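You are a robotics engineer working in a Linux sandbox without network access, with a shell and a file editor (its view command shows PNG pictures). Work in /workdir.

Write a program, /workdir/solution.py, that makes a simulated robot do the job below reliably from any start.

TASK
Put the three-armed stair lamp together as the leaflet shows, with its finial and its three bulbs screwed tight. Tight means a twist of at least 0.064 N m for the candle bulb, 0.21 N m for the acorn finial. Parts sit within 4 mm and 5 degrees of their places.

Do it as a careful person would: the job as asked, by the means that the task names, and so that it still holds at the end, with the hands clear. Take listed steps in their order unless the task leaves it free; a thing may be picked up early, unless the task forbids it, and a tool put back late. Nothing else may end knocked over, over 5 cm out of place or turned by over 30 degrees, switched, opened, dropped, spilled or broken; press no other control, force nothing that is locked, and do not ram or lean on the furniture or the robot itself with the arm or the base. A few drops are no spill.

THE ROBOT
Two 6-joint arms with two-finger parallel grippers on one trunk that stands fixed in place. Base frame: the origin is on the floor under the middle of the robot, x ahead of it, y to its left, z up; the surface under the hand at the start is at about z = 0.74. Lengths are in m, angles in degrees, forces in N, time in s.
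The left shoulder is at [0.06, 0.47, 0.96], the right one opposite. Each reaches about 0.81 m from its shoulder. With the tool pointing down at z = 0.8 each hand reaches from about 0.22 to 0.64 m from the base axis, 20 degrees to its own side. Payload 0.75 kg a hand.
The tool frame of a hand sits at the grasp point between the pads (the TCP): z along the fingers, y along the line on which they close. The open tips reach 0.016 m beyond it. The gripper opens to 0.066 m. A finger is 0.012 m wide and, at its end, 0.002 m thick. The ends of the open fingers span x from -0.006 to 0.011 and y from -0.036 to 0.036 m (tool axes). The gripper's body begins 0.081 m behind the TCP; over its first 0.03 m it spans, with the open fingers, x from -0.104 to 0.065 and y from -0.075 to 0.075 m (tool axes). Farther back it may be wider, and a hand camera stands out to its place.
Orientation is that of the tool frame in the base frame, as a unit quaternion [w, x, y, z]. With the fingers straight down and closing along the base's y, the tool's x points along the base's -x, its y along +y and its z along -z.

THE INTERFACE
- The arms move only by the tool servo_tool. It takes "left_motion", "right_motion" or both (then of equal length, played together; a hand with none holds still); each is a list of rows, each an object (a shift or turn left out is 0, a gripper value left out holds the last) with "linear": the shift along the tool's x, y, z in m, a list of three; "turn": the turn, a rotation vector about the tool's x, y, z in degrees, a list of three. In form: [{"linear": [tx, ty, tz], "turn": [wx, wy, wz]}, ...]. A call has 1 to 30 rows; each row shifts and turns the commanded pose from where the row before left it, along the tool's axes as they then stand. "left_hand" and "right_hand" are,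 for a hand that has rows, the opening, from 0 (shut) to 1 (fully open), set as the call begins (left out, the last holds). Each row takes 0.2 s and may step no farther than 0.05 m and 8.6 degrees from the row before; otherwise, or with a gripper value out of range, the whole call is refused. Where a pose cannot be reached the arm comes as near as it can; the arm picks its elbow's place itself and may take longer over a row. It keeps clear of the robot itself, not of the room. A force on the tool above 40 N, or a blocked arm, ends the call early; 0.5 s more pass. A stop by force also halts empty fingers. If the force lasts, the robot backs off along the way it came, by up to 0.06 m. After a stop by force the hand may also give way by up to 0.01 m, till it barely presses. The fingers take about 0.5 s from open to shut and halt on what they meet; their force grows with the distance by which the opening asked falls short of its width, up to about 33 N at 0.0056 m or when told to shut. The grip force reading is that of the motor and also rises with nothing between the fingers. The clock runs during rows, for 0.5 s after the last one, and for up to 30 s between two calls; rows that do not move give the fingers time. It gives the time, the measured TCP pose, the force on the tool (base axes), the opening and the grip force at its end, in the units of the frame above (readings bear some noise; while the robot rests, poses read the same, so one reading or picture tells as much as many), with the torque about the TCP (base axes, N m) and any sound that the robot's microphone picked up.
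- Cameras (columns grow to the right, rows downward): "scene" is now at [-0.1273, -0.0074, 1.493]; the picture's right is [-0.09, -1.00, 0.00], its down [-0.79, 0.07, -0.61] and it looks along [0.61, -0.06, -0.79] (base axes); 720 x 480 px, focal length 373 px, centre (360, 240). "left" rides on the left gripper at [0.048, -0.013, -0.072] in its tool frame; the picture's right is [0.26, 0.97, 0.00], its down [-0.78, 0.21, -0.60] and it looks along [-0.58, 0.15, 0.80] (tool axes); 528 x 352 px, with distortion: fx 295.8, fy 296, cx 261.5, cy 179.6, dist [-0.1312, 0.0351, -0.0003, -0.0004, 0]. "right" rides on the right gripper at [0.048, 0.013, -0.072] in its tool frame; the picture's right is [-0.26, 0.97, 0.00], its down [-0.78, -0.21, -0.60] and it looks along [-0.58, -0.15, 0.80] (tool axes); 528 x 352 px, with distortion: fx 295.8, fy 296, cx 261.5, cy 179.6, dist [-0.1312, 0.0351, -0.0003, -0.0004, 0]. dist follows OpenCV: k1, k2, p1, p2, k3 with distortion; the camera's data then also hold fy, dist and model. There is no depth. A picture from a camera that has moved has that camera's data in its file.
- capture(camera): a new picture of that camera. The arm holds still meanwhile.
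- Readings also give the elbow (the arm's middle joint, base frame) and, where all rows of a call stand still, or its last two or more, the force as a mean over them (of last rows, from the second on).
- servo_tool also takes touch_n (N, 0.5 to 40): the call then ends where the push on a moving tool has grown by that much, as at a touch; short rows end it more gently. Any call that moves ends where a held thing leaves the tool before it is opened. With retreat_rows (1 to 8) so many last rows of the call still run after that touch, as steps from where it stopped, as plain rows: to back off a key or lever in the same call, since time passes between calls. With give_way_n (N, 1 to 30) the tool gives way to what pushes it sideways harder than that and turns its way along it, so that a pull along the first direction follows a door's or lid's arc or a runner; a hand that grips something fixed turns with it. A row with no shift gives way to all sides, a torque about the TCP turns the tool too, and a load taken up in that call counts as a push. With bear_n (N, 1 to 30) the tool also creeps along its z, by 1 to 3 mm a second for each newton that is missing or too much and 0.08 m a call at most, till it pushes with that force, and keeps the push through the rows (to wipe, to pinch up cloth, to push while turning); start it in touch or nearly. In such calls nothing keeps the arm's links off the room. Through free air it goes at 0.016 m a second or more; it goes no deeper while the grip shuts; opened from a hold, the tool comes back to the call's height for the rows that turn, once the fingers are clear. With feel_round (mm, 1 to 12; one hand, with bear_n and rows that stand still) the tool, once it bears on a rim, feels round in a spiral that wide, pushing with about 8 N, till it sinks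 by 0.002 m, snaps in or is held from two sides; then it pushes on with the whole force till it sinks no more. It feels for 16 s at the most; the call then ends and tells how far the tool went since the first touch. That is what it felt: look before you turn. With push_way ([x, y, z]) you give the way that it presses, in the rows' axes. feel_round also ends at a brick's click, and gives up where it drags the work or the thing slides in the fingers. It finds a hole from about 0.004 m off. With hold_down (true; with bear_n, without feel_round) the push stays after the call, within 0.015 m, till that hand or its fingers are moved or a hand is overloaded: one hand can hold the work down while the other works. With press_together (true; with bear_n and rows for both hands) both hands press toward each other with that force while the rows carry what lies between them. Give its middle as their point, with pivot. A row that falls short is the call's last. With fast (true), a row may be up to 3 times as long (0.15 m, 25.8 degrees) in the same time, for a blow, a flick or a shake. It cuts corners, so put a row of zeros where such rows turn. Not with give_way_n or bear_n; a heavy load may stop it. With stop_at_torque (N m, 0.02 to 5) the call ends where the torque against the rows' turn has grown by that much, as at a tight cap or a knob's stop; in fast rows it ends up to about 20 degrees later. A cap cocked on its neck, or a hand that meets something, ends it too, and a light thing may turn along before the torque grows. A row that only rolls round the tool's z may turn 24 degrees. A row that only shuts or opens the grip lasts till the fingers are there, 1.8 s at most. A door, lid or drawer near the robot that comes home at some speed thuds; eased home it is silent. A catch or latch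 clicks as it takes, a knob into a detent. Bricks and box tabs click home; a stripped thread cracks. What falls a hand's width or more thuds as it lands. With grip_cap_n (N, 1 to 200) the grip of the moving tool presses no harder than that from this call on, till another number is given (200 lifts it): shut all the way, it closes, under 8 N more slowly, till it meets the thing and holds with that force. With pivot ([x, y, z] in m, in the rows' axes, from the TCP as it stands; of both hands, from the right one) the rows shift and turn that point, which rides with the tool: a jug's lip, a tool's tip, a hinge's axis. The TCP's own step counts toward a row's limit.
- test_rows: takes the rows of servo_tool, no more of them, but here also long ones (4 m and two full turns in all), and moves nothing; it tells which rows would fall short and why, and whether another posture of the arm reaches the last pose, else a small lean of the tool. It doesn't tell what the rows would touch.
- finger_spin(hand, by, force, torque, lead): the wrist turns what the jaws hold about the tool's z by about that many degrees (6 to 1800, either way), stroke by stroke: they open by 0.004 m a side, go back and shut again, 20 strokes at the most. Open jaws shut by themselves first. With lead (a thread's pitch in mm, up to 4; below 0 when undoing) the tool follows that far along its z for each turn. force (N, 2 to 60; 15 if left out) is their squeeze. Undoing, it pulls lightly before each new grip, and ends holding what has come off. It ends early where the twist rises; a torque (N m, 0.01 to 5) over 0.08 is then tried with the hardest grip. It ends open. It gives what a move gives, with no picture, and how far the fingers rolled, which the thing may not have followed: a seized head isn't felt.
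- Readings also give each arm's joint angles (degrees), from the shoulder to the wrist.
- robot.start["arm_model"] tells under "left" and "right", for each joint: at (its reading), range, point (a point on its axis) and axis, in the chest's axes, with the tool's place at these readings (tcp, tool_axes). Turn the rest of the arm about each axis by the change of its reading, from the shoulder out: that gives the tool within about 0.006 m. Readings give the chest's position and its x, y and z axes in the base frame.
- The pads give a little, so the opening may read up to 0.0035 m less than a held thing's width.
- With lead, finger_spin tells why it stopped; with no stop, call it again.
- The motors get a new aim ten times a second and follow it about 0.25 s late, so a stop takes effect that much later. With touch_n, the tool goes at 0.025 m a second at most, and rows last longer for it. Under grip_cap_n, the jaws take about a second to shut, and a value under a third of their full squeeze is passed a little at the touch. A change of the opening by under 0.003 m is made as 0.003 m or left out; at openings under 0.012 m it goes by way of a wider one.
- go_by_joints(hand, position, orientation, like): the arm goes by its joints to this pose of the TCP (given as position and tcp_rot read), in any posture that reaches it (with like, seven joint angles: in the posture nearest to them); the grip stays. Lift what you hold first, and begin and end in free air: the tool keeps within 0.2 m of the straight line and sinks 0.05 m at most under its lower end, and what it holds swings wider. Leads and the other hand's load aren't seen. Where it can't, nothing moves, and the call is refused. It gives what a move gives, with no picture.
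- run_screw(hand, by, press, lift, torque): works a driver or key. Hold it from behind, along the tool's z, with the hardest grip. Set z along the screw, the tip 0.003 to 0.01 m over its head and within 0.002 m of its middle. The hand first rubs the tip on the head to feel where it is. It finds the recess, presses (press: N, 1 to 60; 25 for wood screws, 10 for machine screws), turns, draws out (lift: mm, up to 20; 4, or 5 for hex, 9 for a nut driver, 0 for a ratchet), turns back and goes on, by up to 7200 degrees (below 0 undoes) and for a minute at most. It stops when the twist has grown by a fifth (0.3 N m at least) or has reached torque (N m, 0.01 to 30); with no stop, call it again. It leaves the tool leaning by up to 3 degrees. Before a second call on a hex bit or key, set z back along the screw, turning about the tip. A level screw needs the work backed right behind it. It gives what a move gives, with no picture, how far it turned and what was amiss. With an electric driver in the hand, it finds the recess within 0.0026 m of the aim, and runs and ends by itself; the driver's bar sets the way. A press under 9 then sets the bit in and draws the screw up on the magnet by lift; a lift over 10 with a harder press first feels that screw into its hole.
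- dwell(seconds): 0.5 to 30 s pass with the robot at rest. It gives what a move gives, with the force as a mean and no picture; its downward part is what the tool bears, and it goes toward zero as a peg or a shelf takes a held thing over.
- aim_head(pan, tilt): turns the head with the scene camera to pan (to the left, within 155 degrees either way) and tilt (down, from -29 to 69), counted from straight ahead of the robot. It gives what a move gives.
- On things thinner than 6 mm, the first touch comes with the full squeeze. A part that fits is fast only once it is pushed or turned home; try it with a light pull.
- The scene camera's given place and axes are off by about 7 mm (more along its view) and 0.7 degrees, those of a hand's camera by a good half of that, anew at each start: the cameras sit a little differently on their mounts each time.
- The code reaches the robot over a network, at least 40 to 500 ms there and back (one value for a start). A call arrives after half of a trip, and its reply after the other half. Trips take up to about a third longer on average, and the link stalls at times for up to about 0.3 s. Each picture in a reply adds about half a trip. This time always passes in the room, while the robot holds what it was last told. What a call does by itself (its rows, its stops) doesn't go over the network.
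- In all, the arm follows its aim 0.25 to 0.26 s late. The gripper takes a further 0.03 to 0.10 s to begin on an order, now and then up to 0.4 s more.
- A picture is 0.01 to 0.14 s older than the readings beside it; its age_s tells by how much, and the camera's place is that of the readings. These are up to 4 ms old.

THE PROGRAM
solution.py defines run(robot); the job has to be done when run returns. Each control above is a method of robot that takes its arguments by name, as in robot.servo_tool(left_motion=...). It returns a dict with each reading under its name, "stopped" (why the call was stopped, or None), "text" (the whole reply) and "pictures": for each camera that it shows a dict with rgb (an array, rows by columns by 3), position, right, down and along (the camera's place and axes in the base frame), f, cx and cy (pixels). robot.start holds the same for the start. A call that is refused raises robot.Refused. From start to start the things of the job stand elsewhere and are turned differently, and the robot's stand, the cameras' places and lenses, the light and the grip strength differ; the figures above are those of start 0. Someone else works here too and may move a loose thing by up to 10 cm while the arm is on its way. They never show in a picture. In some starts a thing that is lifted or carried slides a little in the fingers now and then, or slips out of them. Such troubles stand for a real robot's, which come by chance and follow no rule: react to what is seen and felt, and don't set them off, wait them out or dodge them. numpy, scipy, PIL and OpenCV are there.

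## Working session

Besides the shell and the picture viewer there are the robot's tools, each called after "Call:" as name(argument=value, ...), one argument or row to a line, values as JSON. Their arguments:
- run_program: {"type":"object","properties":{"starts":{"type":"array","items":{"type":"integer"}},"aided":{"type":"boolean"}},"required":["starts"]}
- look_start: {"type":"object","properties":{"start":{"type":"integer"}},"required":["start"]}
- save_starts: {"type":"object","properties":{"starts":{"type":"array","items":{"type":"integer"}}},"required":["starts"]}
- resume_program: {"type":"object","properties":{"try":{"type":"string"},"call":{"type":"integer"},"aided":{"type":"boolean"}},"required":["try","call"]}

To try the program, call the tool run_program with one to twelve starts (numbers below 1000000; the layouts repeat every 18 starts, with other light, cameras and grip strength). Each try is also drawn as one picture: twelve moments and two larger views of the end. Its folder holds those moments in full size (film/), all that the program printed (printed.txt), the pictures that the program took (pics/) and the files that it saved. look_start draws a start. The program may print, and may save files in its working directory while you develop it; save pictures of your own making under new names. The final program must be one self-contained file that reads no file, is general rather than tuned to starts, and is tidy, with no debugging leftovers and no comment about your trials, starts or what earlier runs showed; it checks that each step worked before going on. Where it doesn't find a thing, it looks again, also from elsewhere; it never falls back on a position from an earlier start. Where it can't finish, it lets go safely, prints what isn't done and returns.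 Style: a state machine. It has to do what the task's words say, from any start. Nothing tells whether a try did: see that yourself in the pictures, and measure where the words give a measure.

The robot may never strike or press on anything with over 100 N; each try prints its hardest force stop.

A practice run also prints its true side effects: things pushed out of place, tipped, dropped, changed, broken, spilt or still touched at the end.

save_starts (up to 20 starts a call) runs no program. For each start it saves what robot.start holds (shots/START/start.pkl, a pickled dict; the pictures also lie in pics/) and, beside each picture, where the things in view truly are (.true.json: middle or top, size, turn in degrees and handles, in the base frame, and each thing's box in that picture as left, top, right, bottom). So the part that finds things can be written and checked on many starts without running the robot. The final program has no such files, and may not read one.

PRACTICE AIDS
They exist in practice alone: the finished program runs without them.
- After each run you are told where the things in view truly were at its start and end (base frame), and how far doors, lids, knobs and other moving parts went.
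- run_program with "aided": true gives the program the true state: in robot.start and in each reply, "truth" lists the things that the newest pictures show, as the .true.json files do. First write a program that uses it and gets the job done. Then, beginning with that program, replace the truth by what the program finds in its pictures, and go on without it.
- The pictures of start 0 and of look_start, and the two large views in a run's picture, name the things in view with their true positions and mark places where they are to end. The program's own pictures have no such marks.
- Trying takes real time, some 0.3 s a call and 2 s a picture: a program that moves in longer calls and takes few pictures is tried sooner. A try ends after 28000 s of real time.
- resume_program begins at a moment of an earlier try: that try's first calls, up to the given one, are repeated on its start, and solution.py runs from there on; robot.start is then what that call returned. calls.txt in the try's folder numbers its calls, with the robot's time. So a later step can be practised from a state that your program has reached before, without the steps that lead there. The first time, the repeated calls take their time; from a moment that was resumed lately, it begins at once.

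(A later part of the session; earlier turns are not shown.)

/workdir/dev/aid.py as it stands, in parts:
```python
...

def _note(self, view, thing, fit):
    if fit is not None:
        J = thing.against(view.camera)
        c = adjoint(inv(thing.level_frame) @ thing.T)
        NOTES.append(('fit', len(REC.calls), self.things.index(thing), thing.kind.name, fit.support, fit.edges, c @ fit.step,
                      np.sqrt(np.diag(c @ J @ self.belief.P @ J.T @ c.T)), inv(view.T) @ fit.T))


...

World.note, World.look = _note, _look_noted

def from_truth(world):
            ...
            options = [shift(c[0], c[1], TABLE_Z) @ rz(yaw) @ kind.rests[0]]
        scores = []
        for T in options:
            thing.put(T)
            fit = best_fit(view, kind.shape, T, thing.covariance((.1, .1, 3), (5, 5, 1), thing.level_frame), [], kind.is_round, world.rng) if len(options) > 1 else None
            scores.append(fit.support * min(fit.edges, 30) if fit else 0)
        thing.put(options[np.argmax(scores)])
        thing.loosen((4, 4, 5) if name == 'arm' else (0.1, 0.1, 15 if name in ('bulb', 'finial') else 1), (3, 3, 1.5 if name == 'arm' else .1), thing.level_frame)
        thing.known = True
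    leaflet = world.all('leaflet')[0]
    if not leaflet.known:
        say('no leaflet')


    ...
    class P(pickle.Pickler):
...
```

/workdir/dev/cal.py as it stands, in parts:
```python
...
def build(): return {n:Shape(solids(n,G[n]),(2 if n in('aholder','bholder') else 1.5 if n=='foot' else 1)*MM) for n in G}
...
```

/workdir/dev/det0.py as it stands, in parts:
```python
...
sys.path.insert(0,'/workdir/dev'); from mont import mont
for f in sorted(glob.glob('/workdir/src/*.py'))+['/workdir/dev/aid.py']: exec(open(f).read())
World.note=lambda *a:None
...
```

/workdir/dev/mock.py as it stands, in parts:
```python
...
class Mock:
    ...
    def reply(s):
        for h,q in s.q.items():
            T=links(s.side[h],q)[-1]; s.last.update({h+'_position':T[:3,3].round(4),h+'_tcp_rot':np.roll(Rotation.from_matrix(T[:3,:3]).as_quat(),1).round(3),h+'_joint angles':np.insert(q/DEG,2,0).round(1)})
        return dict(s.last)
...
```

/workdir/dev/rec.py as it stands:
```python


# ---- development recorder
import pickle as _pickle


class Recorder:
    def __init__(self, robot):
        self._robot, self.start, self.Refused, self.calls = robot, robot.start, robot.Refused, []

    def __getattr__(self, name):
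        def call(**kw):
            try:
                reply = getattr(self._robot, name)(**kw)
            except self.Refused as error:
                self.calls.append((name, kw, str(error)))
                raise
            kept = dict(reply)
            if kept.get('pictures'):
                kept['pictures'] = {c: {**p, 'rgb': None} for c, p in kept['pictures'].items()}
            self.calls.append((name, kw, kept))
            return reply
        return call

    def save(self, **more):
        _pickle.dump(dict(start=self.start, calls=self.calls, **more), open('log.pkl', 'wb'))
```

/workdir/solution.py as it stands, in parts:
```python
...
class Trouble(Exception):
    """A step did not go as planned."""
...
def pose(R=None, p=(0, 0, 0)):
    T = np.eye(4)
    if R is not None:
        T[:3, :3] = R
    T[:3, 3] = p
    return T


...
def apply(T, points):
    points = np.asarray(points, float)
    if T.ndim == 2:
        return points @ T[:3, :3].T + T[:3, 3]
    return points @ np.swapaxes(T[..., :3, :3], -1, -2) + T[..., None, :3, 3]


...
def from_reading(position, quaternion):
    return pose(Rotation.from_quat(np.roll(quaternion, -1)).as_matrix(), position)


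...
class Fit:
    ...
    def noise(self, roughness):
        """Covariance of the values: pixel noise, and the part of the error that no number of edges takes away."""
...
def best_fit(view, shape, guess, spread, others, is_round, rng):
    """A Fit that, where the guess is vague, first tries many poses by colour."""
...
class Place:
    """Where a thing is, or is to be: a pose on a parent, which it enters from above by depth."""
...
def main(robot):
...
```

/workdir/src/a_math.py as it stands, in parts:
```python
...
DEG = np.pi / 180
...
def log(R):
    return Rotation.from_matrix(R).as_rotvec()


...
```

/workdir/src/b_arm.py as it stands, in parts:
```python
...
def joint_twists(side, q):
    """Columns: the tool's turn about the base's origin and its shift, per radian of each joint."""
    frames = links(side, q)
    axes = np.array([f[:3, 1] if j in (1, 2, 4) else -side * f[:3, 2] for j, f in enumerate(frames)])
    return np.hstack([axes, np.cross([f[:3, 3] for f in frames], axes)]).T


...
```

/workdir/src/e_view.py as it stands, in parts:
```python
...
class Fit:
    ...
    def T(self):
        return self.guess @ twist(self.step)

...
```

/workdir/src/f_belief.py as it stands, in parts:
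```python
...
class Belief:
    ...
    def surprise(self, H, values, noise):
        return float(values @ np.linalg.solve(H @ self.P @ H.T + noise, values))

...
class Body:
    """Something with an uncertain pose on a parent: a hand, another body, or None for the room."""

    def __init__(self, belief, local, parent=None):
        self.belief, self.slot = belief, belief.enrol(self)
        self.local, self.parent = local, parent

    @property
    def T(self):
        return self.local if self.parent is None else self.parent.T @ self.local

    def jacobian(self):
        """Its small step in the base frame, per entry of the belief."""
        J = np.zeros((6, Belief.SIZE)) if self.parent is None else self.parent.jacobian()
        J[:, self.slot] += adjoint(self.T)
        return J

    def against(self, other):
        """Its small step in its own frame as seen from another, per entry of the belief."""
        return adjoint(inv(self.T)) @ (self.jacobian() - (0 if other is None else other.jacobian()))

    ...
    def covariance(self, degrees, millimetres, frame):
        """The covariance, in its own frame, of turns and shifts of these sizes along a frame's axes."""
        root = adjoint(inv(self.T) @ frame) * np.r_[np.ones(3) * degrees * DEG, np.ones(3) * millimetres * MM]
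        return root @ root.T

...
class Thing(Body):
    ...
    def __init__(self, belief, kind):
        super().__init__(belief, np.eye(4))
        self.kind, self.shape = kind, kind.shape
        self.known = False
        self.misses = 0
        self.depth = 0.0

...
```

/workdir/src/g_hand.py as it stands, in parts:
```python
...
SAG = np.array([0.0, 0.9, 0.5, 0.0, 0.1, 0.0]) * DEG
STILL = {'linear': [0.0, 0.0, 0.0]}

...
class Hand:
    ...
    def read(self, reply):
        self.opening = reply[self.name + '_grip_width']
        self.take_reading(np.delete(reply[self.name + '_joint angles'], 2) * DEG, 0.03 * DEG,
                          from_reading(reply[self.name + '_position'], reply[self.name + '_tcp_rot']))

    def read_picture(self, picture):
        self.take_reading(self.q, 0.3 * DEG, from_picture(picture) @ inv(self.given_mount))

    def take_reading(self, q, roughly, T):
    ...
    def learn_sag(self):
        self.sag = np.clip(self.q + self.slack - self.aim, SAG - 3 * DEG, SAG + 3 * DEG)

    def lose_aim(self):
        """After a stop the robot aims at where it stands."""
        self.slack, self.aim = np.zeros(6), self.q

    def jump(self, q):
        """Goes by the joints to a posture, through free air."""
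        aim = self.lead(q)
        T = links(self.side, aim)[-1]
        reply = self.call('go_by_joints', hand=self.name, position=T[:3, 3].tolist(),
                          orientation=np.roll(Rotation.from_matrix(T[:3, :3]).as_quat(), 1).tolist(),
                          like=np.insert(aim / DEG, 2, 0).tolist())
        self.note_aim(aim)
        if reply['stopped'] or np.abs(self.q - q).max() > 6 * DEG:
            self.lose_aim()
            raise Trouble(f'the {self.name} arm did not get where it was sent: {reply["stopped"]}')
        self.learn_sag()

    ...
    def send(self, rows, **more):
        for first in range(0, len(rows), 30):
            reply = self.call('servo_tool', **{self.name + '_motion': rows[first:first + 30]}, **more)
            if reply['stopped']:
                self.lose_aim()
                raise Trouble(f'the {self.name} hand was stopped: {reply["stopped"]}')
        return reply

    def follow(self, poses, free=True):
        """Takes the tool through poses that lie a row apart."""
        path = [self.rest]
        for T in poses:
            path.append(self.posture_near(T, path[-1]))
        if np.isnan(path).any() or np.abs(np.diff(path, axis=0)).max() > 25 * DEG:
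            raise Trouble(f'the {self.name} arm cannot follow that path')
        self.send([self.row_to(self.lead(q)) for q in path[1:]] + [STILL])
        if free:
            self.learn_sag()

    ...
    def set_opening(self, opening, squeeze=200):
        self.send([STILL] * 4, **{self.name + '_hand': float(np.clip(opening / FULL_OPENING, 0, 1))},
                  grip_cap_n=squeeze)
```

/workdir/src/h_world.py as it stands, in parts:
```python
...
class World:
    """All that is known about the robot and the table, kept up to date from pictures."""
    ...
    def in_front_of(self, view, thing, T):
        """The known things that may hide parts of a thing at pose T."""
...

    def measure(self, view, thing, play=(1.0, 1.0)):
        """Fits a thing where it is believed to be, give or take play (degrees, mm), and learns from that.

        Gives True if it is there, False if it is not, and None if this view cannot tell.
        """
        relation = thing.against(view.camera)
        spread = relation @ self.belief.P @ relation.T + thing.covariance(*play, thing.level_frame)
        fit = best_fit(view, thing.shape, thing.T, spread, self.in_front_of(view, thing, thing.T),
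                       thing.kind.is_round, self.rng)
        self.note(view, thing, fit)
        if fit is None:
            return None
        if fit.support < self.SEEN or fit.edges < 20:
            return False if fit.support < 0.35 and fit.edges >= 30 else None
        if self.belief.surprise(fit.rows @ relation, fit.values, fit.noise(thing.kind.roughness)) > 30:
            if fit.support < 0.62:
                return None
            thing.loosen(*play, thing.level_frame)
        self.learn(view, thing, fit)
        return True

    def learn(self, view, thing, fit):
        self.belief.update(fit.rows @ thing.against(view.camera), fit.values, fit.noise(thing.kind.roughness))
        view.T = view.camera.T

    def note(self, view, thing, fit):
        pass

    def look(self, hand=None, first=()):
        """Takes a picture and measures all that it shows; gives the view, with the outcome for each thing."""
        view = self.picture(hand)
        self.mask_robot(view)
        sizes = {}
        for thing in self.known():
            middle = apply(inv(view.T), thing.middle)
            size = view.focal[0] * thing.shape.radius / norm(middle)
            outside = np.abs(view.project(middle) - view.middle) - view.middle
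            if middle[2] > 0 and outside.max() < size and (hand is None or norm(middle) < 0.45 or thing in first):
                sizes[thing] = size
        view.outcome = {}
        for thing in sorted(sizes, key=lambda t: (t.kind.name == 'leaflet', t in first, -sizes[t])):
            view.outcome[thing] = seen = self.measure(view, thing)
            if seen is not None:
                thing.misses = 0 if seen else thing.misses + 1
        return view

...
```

```bash
cd /workdir && python3 dev/lg.py 014_start26 122 139 -c -f| grep -v -E "funnel|File|~~|\^\^" | cut -c1-170 | head -50; python3 dev/lg.py 014_start19 40 62 -c -f| grep -v -E "funnel|File|~~|\^\^" | cut -c1-170 | head -50
```

```text
122 > capture left
122   fit arm holder#1 s0.84 n353 [ 0.1  0.1 -0.   0.  -0.5  0.3] sig [0.1 0.1 0.1 0.7 0.6 0.6]
122   fit arm#8 s0.76 n153 [-0.1 -0.2 -0.3  0.2  0.  -0.1] sig [0.2 0.2 0.2 0.4 0.4 0.5]
122   fit cover#10 s0.66 n58 [ 0.5  0.5 -0.  -0.   0.3 -0.1] sig [0.1 0.1 1.  0.4 0.4 0.5]
122   fit foot#3 s0.98 n103 [ 0.   0.1 -0.   0.4 -0.2 -0.1] sig [0.1 0.1 0.2 0.3 0.3 0.5]
122   fit arm#9 s0.71 n380 [-0.3 -0.1 -0.  -0.1  0.1  0.1] sig [1.7 1.2 0.5 0.6 0.7 1.2]
122 seen [ 0.38 -0.92  9.43] virtual [ 0.16 -0.12 11.11] tilt [-0.3  -1.79  0.29] F [ 3.1 -4.  -3.6]
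122 RESULT C [ 0.43 -1.55 18.69] [ 0.38 -0.92  9.43] [-0.3  -1.79  0.29] 195.0 0.0
123 > servo_tool left rows7 {} t179 p[406.4 234.4 882.8] F[-0.5  0.6 -3.7] M[-0.01 -0.05  0.02] w19.8 g25 
124 > capture left
124   fit arm holder#1 s0.78 n294 [-0.   0.   0.1 -0.3 -0.2  0.3] sig [0.1 0.1 0.1 0.5 0.5 0.5]
124   fit arm#8 s0.73 n235 [-0.1  0.  -0.5 -0.   0.3  0.1] sig [0.2 0.2 0.2 0.3 0.4 0.4]
124   fit arm#7 s0.78 n24 [ 0.1  0.   0.1 -0.1 -0.2 -0.3] sig [0.3 0.3 0.4 0.6 0.9 0.7]
124   fit cover#10 s0.70 n73 [ 0.3  0.5 -0.  -0.5 -0.1  0.1] sig [0.1 0.1 1.  0.3 0.4 0.4]
124   fit foot#3 s0.97 n99 [-0.2 -0.   0.   0.2  0.2 -0.3] sig [0.1 0.1 0.2 0.3 0.3 0.5]
124   fit arm#9 s0.72 n376 [ 0.2 -0.3 -0.2 -0.   0.1 -0.1] sig [3.3 2.4 0.8 1.1 1.5 2.3]
125 > servo_tool left rows6 {} t182 p[400.  223.5 910. ] F[-4.3  4.  -1.7] M[-0.08  0.04 -0.03] w19.8 g25 
126 > servo_tool left rows4 {} t183 p[402.1 222.9 906.5] F[ 1.7 -1.3 -0.3] M[0.03 0.08 0.01] w19.8 g25 
127 > servo_tool left rows2 {} t184 p[399.4 225.3 904.9] F[-3.9  4.6 -1.7] M[-0.04 -0.01 -0.05] w19.8 g25 
128 > capture left
128   fit arm holder#1 s0.78 n280 [-0.  -0.3 -0.1  0.4  0.5  0.2] sig [0.2 0.2 0.1 1.  0.8 0.8]
128   fit arm#8 s0.75 n241 [-0.3 -0.2  0.   0.6  0.9 -0.7] sig [0.2 0.2 0.2 0.4 0.5 0.5]
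128   fit cover#10 s0.75 n108 [ 0.1  0.4 -0.   0.   0.4 -0.2] sig [0.1 0.2 1.  0.4 0.5 0.5]
128   fit arm#7 s0.77 n155 [-0.2  0.  -0.   0.2  0.3 -0.2] sig [0.3 0.3 0.4 0.6 0.9 0.7]
128   fit foot#3 s0.95 n56 [-0.1  0.   0.   0.1  0.4 -0. ] sig [0.1 0.1 0.2 0.4 0.3 0.6]
128   fit arm#9 s0.74 n374 [-0.1  0.2 -0.1 -0.1  0.  -0.1] sig [0.6 0.5 0.3 0.3 0.4 0.5]
129 > servo_tool left rows4 {} t186 p[401.3 224.2 901.1] F[-3.4  3.7 -1.3] M[-0.05  0.01 -0.01] w19.8 g25 
130 > servo_tool left rows3 {} t188 p[401.  224.2 899.3] F[-6.3  7.7  1.8] M[-0.33 -0.2  -0.17] w19.8 g25 
131 > servo_tool left rows3 {} t189 p[400.8 224.1 899.6] F[-7.7 11.1  4.1] M[-0.6  -0.38 -0.28] w19.8 g25 
132 > servo_tool left rows3 {} t190 p[400.7 223.2 899.7] F[-8.9 10.8  6.7] M[-0.84 -0.48 -0.36] w19.8 g25 
133 > servo_tool left rows3 {} t192 p[401.4 222.3 900.1] F[-11.3  11.9   9.6] M[-1.15 -0.58 -0.41] w19.8 g26 
134 > servo_tool left rows3 {} t193 p[401.3 222.  900. ] F[-5.   5.6 11.4] M[-1.21 -0.58 -0.32] w19.8 g25 
135 > servo_tool left rows3 {} t194 p[401.3 222.  899.7] F[-3.2  4.8 11. ] M[-1.27 -0.58 -0.27] w19.8 g25 
136 > servo_tool left rows8 {} t197 p[402.  221.5 897.1] F[-5.5  6.9 22.9] M[-2.25 -1.05 -0.37] w19.8 g25 
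136 dipped [-0.23 -7.44 27.66] virtual [ 3.49 -3.5  14.84] tilt [-14.59 -12.01   1.75] F [-5.5  6.9 22.9]
137 > servo_tool left rows6 {} t199 p[401.2 221.1 897.5] F[-11.4  15.2  24.1] M[-2.54 -1.28 -0.39] w19.8 g25 
137 cornered [ 0.05 -7.6  27.72] virtual [-2.46  2.48 13.8 ] tilt [-14.7  -12.33   2.39] F [-11.4  15.2  24.1]
138 > capture left
138   fit arm holder#1 s0.76 n298 [-0.  -0.3 -0.1 -0.2  0.5  0.1] sig [0.1 0.1 0.1 0.7 0.6 0.7]
138   fit arm#8 s0.76 n248 [ 0.1 -0.2 -0.3  0.3  0.7 -0.4] sig [0.2 0.2 0.2 0.4 0.5 0.5]
138   fit cover#10 s0.71 n71 [ 0.3  0.6 -0.  -0.2  0.4 -0.1] sig [0.1 0.1 1.  0.4 0.4 0.5]
138   fit arm#7 s0.79 n149 [-0.2  0.1  0.1 -0.  -0.  -0. ] sig [0.3 0.3 0.4 0.5 0.8 0.7]
138   fit foot#3 s0.93 n48 [-0.2 -0.1  0.   0.1 -0.4  0.2] sig [0.1 0.1 0.2 0.4 0.3 0.6]
138   fit arm#9 s0.76 n369 [-0.   0.1 -0.  -0.   0.  -0. ] sig [1.6 1.2 0.8 0.5 1.  1.1]
138 seen [-0.18 -7.43 27.51] virtual [-2.51  2.55 13.63] tilt [-14.68 -12.29   2.34] F [-11.4  15.2  24.1]
139 > servo_tool left rows25 {} t204 p[407.1 219.  878.7] F[-0.7  2.3 -2.2] M[-0.01  0.04  0.03] w19.8 g25 stopped in row 18 (left hand): the force on the tool passed its
139 Traceback (most recent call last):
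    main(REC)
    trial(c, name)
    sweep(c, [(0, -5, -2.5, 2.5, -t, p), (9, -6, -2, 2, -2, p), (3, -7, -2, 0, 0, p), (12, -10, -1, 0, 0, -2)], 1.5)
40 > servo_tool left rows3 {} t44 p[350.2  78.7 895.7] F[ 1.1 -1.9  0. ] M[ 0.01  0.11 -0.01] w20.7 g24 
41 > servo_tool left rows3 {} t45 p[350.7  79.8 893.8] F[ 1.1 -1.9 -0.3] M[0.01 0.06 0.01] w20.7 g24 
42 > servo_tool left rows7 {} t47 p[350.   80.7 882.6] F[0.  0.8 1.3] M[0.06 0.04 0.01] w20.7 g24 
42 dipped [ 4.18 -4.51 14.15] virtual [ 3.5  -3.53 14.78] tilt [-12.86 -12.18  -0.01] F [0.  0.8 1.3]
43 > servo_tool left rows6 {} t48 p[344.8  75.9 881. ] F[-6.6  9.3  2.6] M[ 0.05  0.02 -0.05] w20.4 g24 
43 cornered [ 5.16  2.22 10.67] virtual [-2.45  2.41 13.77] tilt [-13.15 -13.61  -0.18] F [-6.6  9.3  2.6]
44 > capture left
44   fit arm holder#1 s0.75 n383 [ 0.1 -0.2  0.  -0.1  0.  -0.1] sig [0.2 0.2 0.2 0.9 0.9 0.8]
44   fit arm#8 s0.83 n105 [ 0.6 -0.6 -1.3  1.6  0.3 -0.2] sig [0.5 0.7 0.7 1.2 0.9 1.1]
44   fit foot#3 s0.81 n212 [ 0.1  0.1 -0.3 -0.4  0.3  0.8] sig [0.1 0.1 0.3 0.6 0.4 0.6]
44   fit arm#7 s0.54 n390 [-2.9 -4.6 -0.6  2.5 -0.9  1.8] sig [1.6 1.2 0.6 0.5 1.  1. ]
44   fit leaflet#0 s0.95 n90 [0.3 0.  0.2 2.  1.6 0.7] sig [0.1 0.2 0.6 2.6 2.4 0.8]
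44 seen [ 4.84  2.49 10.19] virtual [-2.49  2.34 13.65] tilt [-13.1  -13.64  -0.18] F [-6.6  9.3  2.6]
45 > servo_tool left rows19 {} t53 p[353.2  91.6 861.9] F[ 2.9 -4.5 -1.4] M[-0.03 -0.01 -0.06] w20.4 g24 
45 upright [2.23 0.16 5.08] virtual [ 0.03 -0.16 10.69] tilt [-0.17 -2.64 -0.04] F [ 2.9 -4.5 -1.4]
46 > capture left
46   fit arm holder#1 s0.74 n344 [ 0.4 -0.1 -0.1  0.2 -1.   1. ] sig [0.2 0.2 0.2 1.2 1.2 0.9]
46   fit bulb#12 s0.62 n12 [ 0.1 -0.1 -0.1 -0.2 -0.3  0.3] sig [0.2 0.2 0.8 1.4 0.9 1.1]
46   fit foot#3 s0.79 n221 [-0.2 -0.  -0.2 -0.2  0.1  0.6] sig [0.2 0.1 0.3 0.7 0.4 0.7]
46   fit arm#7 s0.53 n396 [-4.8 -4.9 -1.2  1.9 -1.3  2. ] sig [2.3 1.8 0.6 0.8 1.  1.7]
46   fit leaflet#0 s0.91 n63 [ 0.1  0.1 -0.   3.   0.3  0.9] sig [0.1 0.2 0.6 2.5 2.3 0.8]
46 seen [ 2.47 -0.14  4.02] virtual [ 0.38 -0.68 10.22] tilt [-0.17 -2.72  0.05] F [ 2.9 -4.5 -1.4]
46 RESULT A [ 4.84  2.49 10.19] [ 2.47 -0.14  4.02] [-0.17 -2.72  0.05] 180.0 0.0
47 > servo_tool left rows6 {} t55 p[351.4  94.3 877.1] F[-0.8  0.  -3.6] M[-0.05  0.    0.  ] w20.4 g24 
48 > capture left
48   fit arm holder#1 s0.72 n352 [ 0.2 -0.   0.1 -0.1  0.3  0.5] sig [0.1 0.1 0.1 0.7 0.5 0.6]
48   fit bulb#13 s0.20 n13 [ 0.   0.   0.  -0.2  0.  -0. ] sig [0.1 0.2 1.1 1.2 1.  0.7]
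48   fit foot#3 s0.72 n201 [ 0.   0.1  0.1 -0.   0.2  0.2] sig [0.1 0.1 0.2 0.5 0.4 0.5]
48   fit arm#7 s0.60 n417 [-8.9 -8.5  0.   1.6 -1.6  7.7] sig [4.  3.1 1.  1.4 1.8 2.9]
48   fit leaflet#0 s0.94 n81 [-0.   0.7 -0.3  1.4  0.9  1.1] sig [0.1 0.2 0.6 2.4 2.3 0.7]
49 > servo_tool left rows6 {} t58 p[347.9  77.4 909.7] F[-2.5  4.6 -2.3] M[-0.02  0.07 -0.05] w20.4 g24 
50 > servo_tool left rows4 {} t59 p[352.5  78.  906.6] F[ 0.  -0.9  0.5] M[0.   0.09 0.03] w20.4 g24 
51 > servo_tool left rows4 {} t60 p[351.4  77.9 906.2] F[ 1.  -2.  -0.9] M[-0.02  0.   -0.03] w20.4 g24 
52 > capture left
52   fit arm holder#1 s0.76 n355 [ 0.1 -0.   0.1 -0.3  0.5  0.1] sig [0.2 0.2 0.2 1.3 1.3 1. ]
52   fit arm#8 s0.80 n159 [-0.1  0.1 -0.4  0.7  0.3 -0.5] sig [0.5 0.6 0.6 1.2 0.9 1.1]
52   fit foot#3 s0.64 n181 [-0.1 -0.2  0.1  0.3 -0.2 -0.3] sig [0.1 0.1 0.2 0.6 0.4 0.7]
52   fit arm#7 s0.65 n421 [-8.8 -7.7 -3.8  0.4 -3.7  6.9] sig [4.  2.9 1.5 1.2 2.4 2.5]
52   fit leaflet#0 s0.98 n113 [0.2 0.1 0.3 1.  1.4 0.4] sig [0.1 0.2 0.6 2.3 2.2 0.7]
53 > servo_tool left rows5 {} t62 p[352.4  77.7 896. ] F[-3.7  6.3 -1.9] M[-0.01 -0.06  0.03] w20.4 g24 
54 > servo_tool left rows3 {} t64 p[353.8  75.5 893.7] F[-3.8  5.6 -1.9] M[-0.02 -0.06  0.08] w20.4 g24 
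55 > servo_tool left rows3 {} t65 p[354.5  74.7 892.8] F[ 1.5 -2.  -0.9] M[0.07 0.   0.03] w20.4 g24 
56 > servo_tool left rows7 {} t67 p[353.9  75.8 882.3] F[ 2.5 -2.3  0.2] M[-0.01  0.    0.  ] w20.2 g24 
56 dipped [ 3.34 -3.41 14.71] virtual [ 3.48 -3.54 14.84] tilt [-12.96 -13.37   0.08] F [ 2.5 -2.3  0.2]
57 > servo_tool left rows6 {} t68 p[352.1  69.8 880.9] F[-3.8  5.9 -1.4] M[-0.05  0.01 -0.03] w20.2 g24 
57 cornered [-0.14  1.47 13.14] virtual [-2.46  2.44 13.8 ] tilt [-12.93 -13.49   0.25] F [-3.8  5.9 -1.4]
58 > capture left
58   fit arm holder#1 s0.73 n546 [ 0.1  0.1 -0.   0.5  0.1 -0. ] sig [0.2 0.2 0.2 1.2 1.2 1.2]
58   fit cover#10 s0.80 n89 [-0.3 -0.3  0.   0.4  0.1 -0.3] sig [0.2 0.2 1.  0.8 0.8 0.6]
58   fit arm#8 s0.77 n146 [ 0.1  0.2 -0.1  0.9  0.9 -1. ] sig [0.4 0.5 0.5 1.1 0.9 1. ]
```

```bash
cd /workdir && python3 dev/ov.py 014_start19 "[36,37,38,44,46,48,52]" 2 1.4
```

```text
['36 left', '44 left', '46 left', '48 left', '52 left']
```

View /workdir/tmp/a.png

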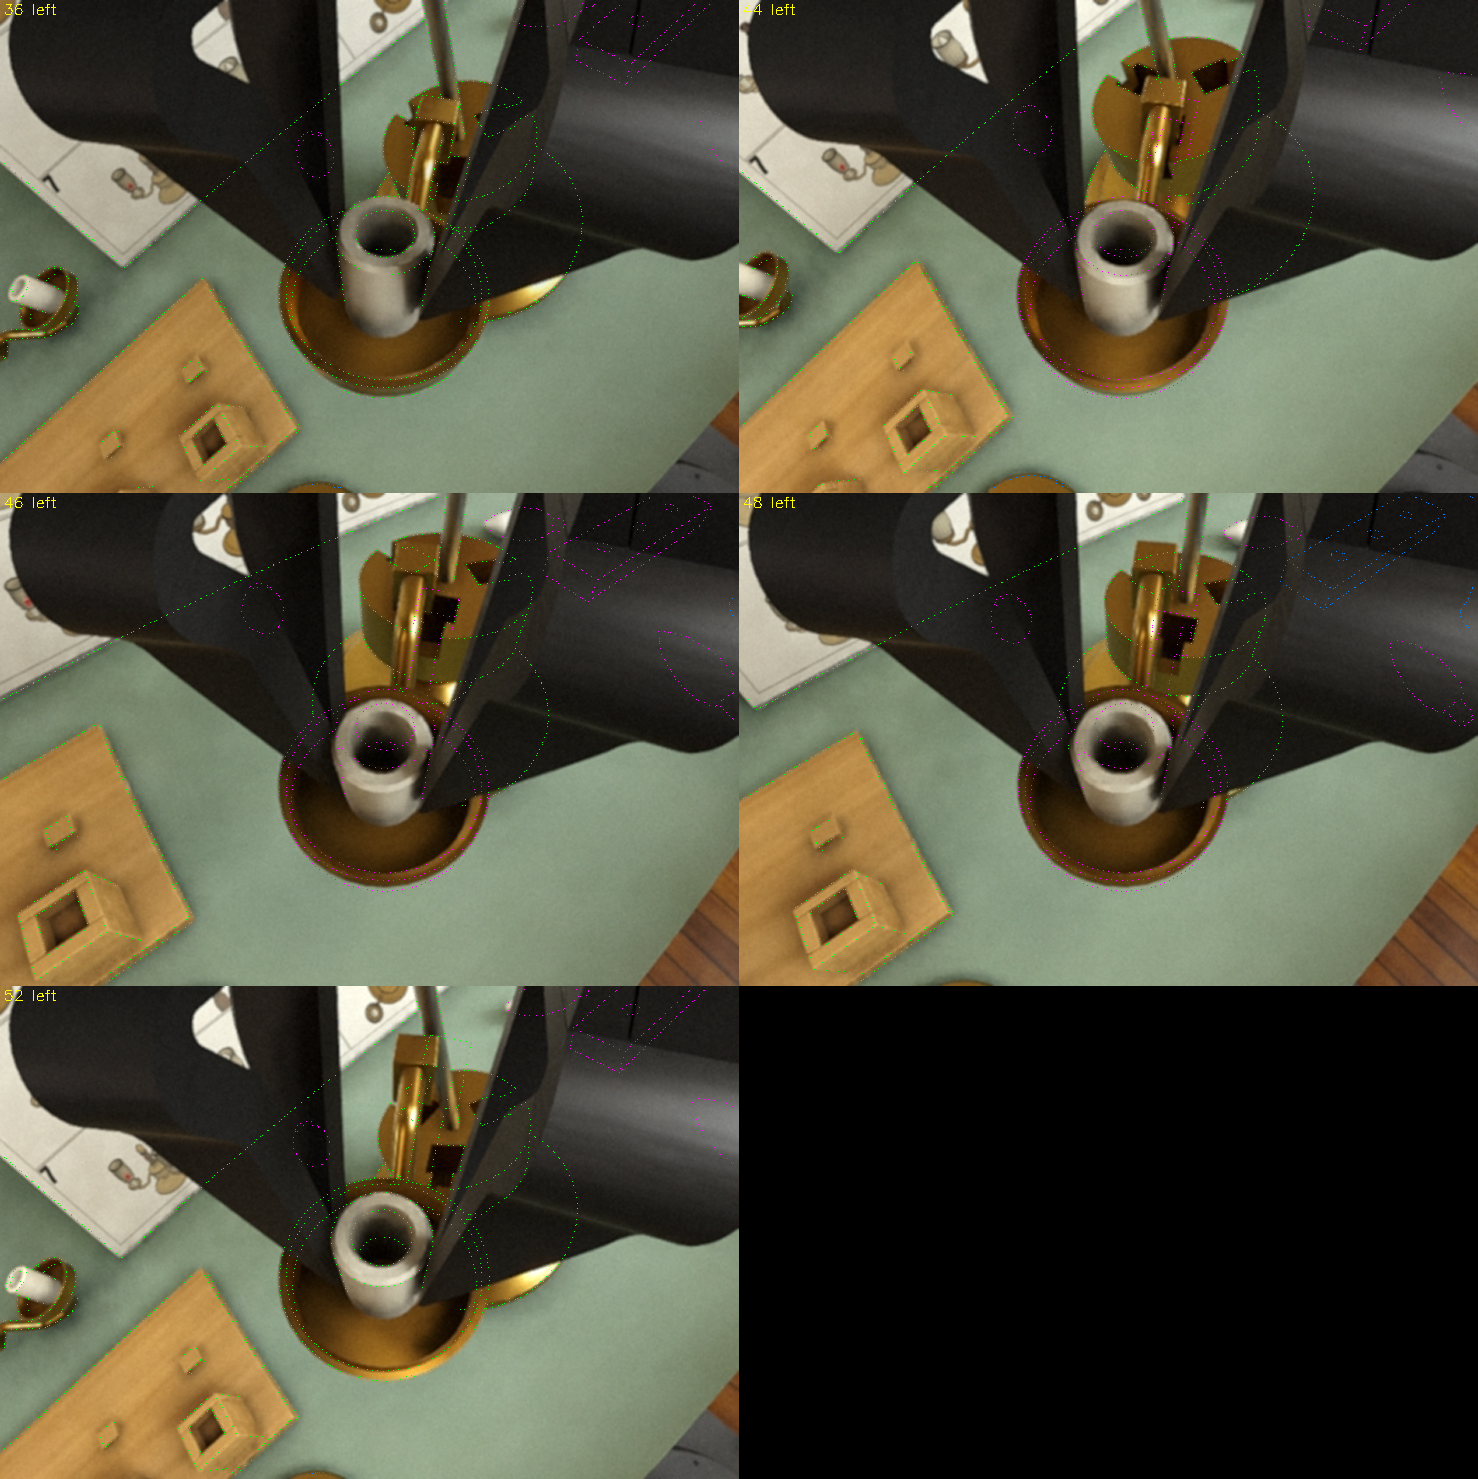

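```bash
cd /workdir
cat > dev/tq.py <<'E'
import sys,pickle,glob
for f in sorted(glob.glob('/workdir/src/[a-b]_*.py')): exec(open(f).read())
np.set_printoptions(precision=2,suppress=True,linewidth=200)
def tq(r,h):
    side=1 if h=='left' else -1; q=np.delete(r[h+'_joint angles'],2)*DEG; F=np.array(r[h+'_contact_force']); M=np.array(r[h+'_moment']); p=np.array(r[h+'_position'])
    return joint_twists(side,q).T@np.r_[M+np.cross(p,F),F]
if __name__=='__main__':
  A=[]
  for d in glob.glob('/workdir/runs/01[2-4]*'):
    L=pickle.load(open(d+'/log.pkl','rb'))
    for name,kw,r in L['calls']:
        if name=='go_by_joints' and not isinstance(r,str): A.append(tq(r,kw['hand']))
  A=np.array(A); print(len(A)); print(np.percentile(A,[0,1,10,50,90,99,100],axis=0))
  L=pickle.load(open('/workdir/runs/014_start26/log.pkl','rb'))
  for i,(name,kw,r) in enumerate(L['calls']):
    if name=='servo_tool' and 110<i: print(i+1,tq(r,'left'))
E
python3 dev/tq.py
```

```text
369
[[-1.   -0.96 -1.99 -0.29 -1.64 -0.1 ]
 [-0.71 -0.6  -1.57 -0.25 -1.43 -0.07]
 [-0.28 -0.28 -1.11 -0.13 -0.8  -0.05]
 [ 0.04  0.14  0.21  0.01 -0.04  0.  ]
 [ 0.36  0.74  1.46  0.16  1.02  0.06]
 [ 0.69  1.09  1.81  0.27  1.41  0.09]
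 [ 1.    1.74  2.04  0.48  1.57  0.09]]
112 [-0.65  0.74  1.54 -0.    0.73 -0.07]
113 [ 0.12 -0.21 -0.6  -0.13 -0.28 -0.03]
115 [-0.1   0.91  1.51  0.34  0.66  0.02]
116 [0.16 0.79 1.43 0.36 0.68 0.03]
117 [-0.21  0.72  1.28  0.2   0.61  0.  ]
118 [-0.24 -0.48 -0.2  -0.17  0.09 -0.02]
119 [-1.48 -0.32  2.09  0.02  1.14 -0.07]
121 [ 0.52  1.07 -0.69  0.28 -1.15  0.13]
123 [-0.11  1.56  0.76  0.09 -0.36  0.04]
125 [-0.27  0.97  1.53  0.32  0.63 -0.07]
126 [ 0.01  0.09 -0.35 -0.03 -0.3  -0.04]
127 [-0.56  1.    1.55  0.14  0.6  -0.03]
129 [-0.42  0.81  1.28  0.18  0.53 -0.03]
130 [-0.91 -0.52  1.52 -0.06  1.24 -0.05]
131 [-1.61 -1.59  1.59 -0.34  1.65 -0.06]
132 [-1.12 -2.88  1.08 -0.25  1.86 -0.11]
133 [-0.85 -4.24  0.86 -0.1   2.34 -0.15]
134 [-0.35 -5.57 -1.4  -0.3   1.24 -0.11]
135 [-0.57 -5.55 -1.78 -0.37  0.87 -0.09]
136 [ -0.62 -11.35  -3.99  -0.73   1.81  -0.04]
137 [ -1.96 -11.58  -2.28  -0.86   3.09   0.02]
139 [-0.65  1.13  0.83 -0.07  0.02 -0.01]
```

```bash
cd /workdir && python3 - <<'P'
import re
def sub(path, old, new):
    s=open(path).read(); assert s.count(old)==1, (path, old, s.count(old)); open(path,'w').write(s.replace(old,new))
open('dev/sub.py','w').write('''def sub(path, old, new):
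    s=open('/workdir/'+path).read(); assert s.count(old)==1, (path, old, s.count(old)); open('/workdir/'+path,'w').write(s.replace(old,new))
def cut(path, start, end, new):
    s=open('/workdir/'+path).read(); assert s.count(start)==1, (path, start, s.count(start)); i=s.index(start); j=s.index(end,i+1) if end else len(s)
    open('/workdir/'+path,'w').write(s[:i]+new+s[j:])
''')
exec(open('dev/sub.py').read())
# hands: effort
sub('src/g_hand.py',"STILL = {","FREE_TORQUE = np.array([1.0, 1.7, 2.0, 0.45, 1.6, 0.3])\nSTILL = {")
sub('src/g_hand.py',"""                          from_reading(reply[self.name + '_position'], reply[self.name + '_tcp_rot']))
""","""                          from_reading(reply[self.name + '_position'], reply[self.name + '_tcp_rot']))
        force = np.array(reply[self.name + '_contact_force'])
        moment = reply[self.name + '_moment'] + np.cross(reply[self.name + '_position'], force)
        self.effort = np.abs(joint_twists(self.side, self.q).T @ np.r_[moment, force] / FREE_TORQUE).max()
""")
sub('src/g_hand.py',"""    def lose_aim(self):""","""    def arrive_freely(self):
        \"\"\"After a move through free air the joints should bear no more than their friction.\"\"\"
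        if self.effort > 2.2:
            raise Trouble(f'the {self.name} hand has run into something')
        self.learn_sag()

    def lose_aim(self):""")
s=open('src/g_hand.py').read()
s=s.replace("""{reply["stopped"]}')
        self.learn_sag()""","""{reply["stopped"]}')
        self.arrive_freely()""").replace("""        if free:
            self.learn_sag()""","""        if free:
            self.arrive_freely()""")
s=s.replace("self.send([STILL] * 4, **{","self.send([STILL] * (3 if opening else 7), **{")
open('src/g_hand.py','w').write(s)
# belief
cut('src/f_belief.py',"        self.known = False","    @property\n    def middle","""        self.known = self.checked = self.tight = False
        self.misses = 0
        self.seat = self.grip = None

    @property
    def place(self):
        return Place(self.local, self.parent, self.seat.depth if self.seat else 0.0)

    def plays(self):
        \"\"\"Covariances of ever larger moves that it may have made unnoticed.\"\"\"
        if self.grip is not None:
            frame = pose(self.parent.T[:3, :3], apply(self.T, self.grip))
            return [self.covariance(size * np.array([0.4, 1, 0.4]), size * np.array([0.4, 0.1, 0.4]), frame)
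                    for size in (2, 6, 15)]
        return [self.covariance(degrees, millimetres, self.level_frame)
                for degrees, millimetres in ((1, 1), (np.array([3, 3, 6]), 4))]

""")
cut('src/h_world.py',"    def measure(self","    def learn(self","""    def measure(self, view, thing, thorough):
        \"\"\"Fits a thing near where it is believed to be, and learns from that.

        Gives True if it is there, False if it is not, and None if this view cannot tell.
        \"\"\"
        relation, others = thing.against(view.camera), self.in_front_of(view, thing, thing.T)
        spread, fit, play, merit = relation @ self.belief.P @ relation.T, None, None, -1
        for k, wider in enumerate(thing.plays()[:3 if thorough else 1]):
            tried = best_fit(view, thing.shape, thing.T, spread + wider, others, thing.kind.is_round, self.rng)
            if tried is None:
                return None
            if tried.support * min(1, tried.edges / (fit or tried).edges + 0.2) - 0.025 * k > merit:
                fit, play, merit = tried, wider, tried.support - 0.025 * k
        note_fit(self, view, thing, fit)
        if fit.support < self.SEEN or fit.edges < 20:
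            return False if fit.support < 0.35 and fit.edges >= 30 else None
        if self.belief.surprise(fit.rows @ relation, fit.values, fit.noise(thing.kind.roughness)) > 25:
            if fit.support < 0.6:
                return None
            self.belief.P[thing.slot, thing.slot] += play + np.outer(fit.step, fit.step)
        self.learn(view, thing, fit)
        return True

""")
sub('src/h_world.py',"""    def note(self, view, thing, fit):
        pass

""","")
sub('src/h_world.py',"self.measure(view, thing)","self.measure(view, thing, thing in first)")
sub('src/h_world.py',"(fit or tried).edges + 0.2)","max((fit or tried).edges, 1) + 0.2)")
s=open('dev/aid.py').read()
s=s.replace("def _note(self, view, thing, fit):","def note_fit(self, view, thing, fit):").replace("World.note, World.look = _note, _look_noted","World.look = _look_noted")
s=s.replace("        thing.known = True\n","        thing.known = thing.checked = True\n")
open('dev/aid.py','w').write(s)
P
cat > build.sh <<'E'
#!/bin/bash
# build.sh [main.py]: development build; without argument the final program (dev-only lines dropped)
cd /workdir
if [ -n "$1" ]; then cat src/*.py dev/rec.py dev/aid.py "$@" > solution.py; else cat src/*.py | grep -vE '^\s*(say|note_fit|self\.say)\(' > solution.py; fi
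python3 -m py_compile solution.py && rm -rf __pycache__
E
python3 dev/ov.py 012_start18 "[4]" 1 2 -n
```

```text
['4 scene']
```

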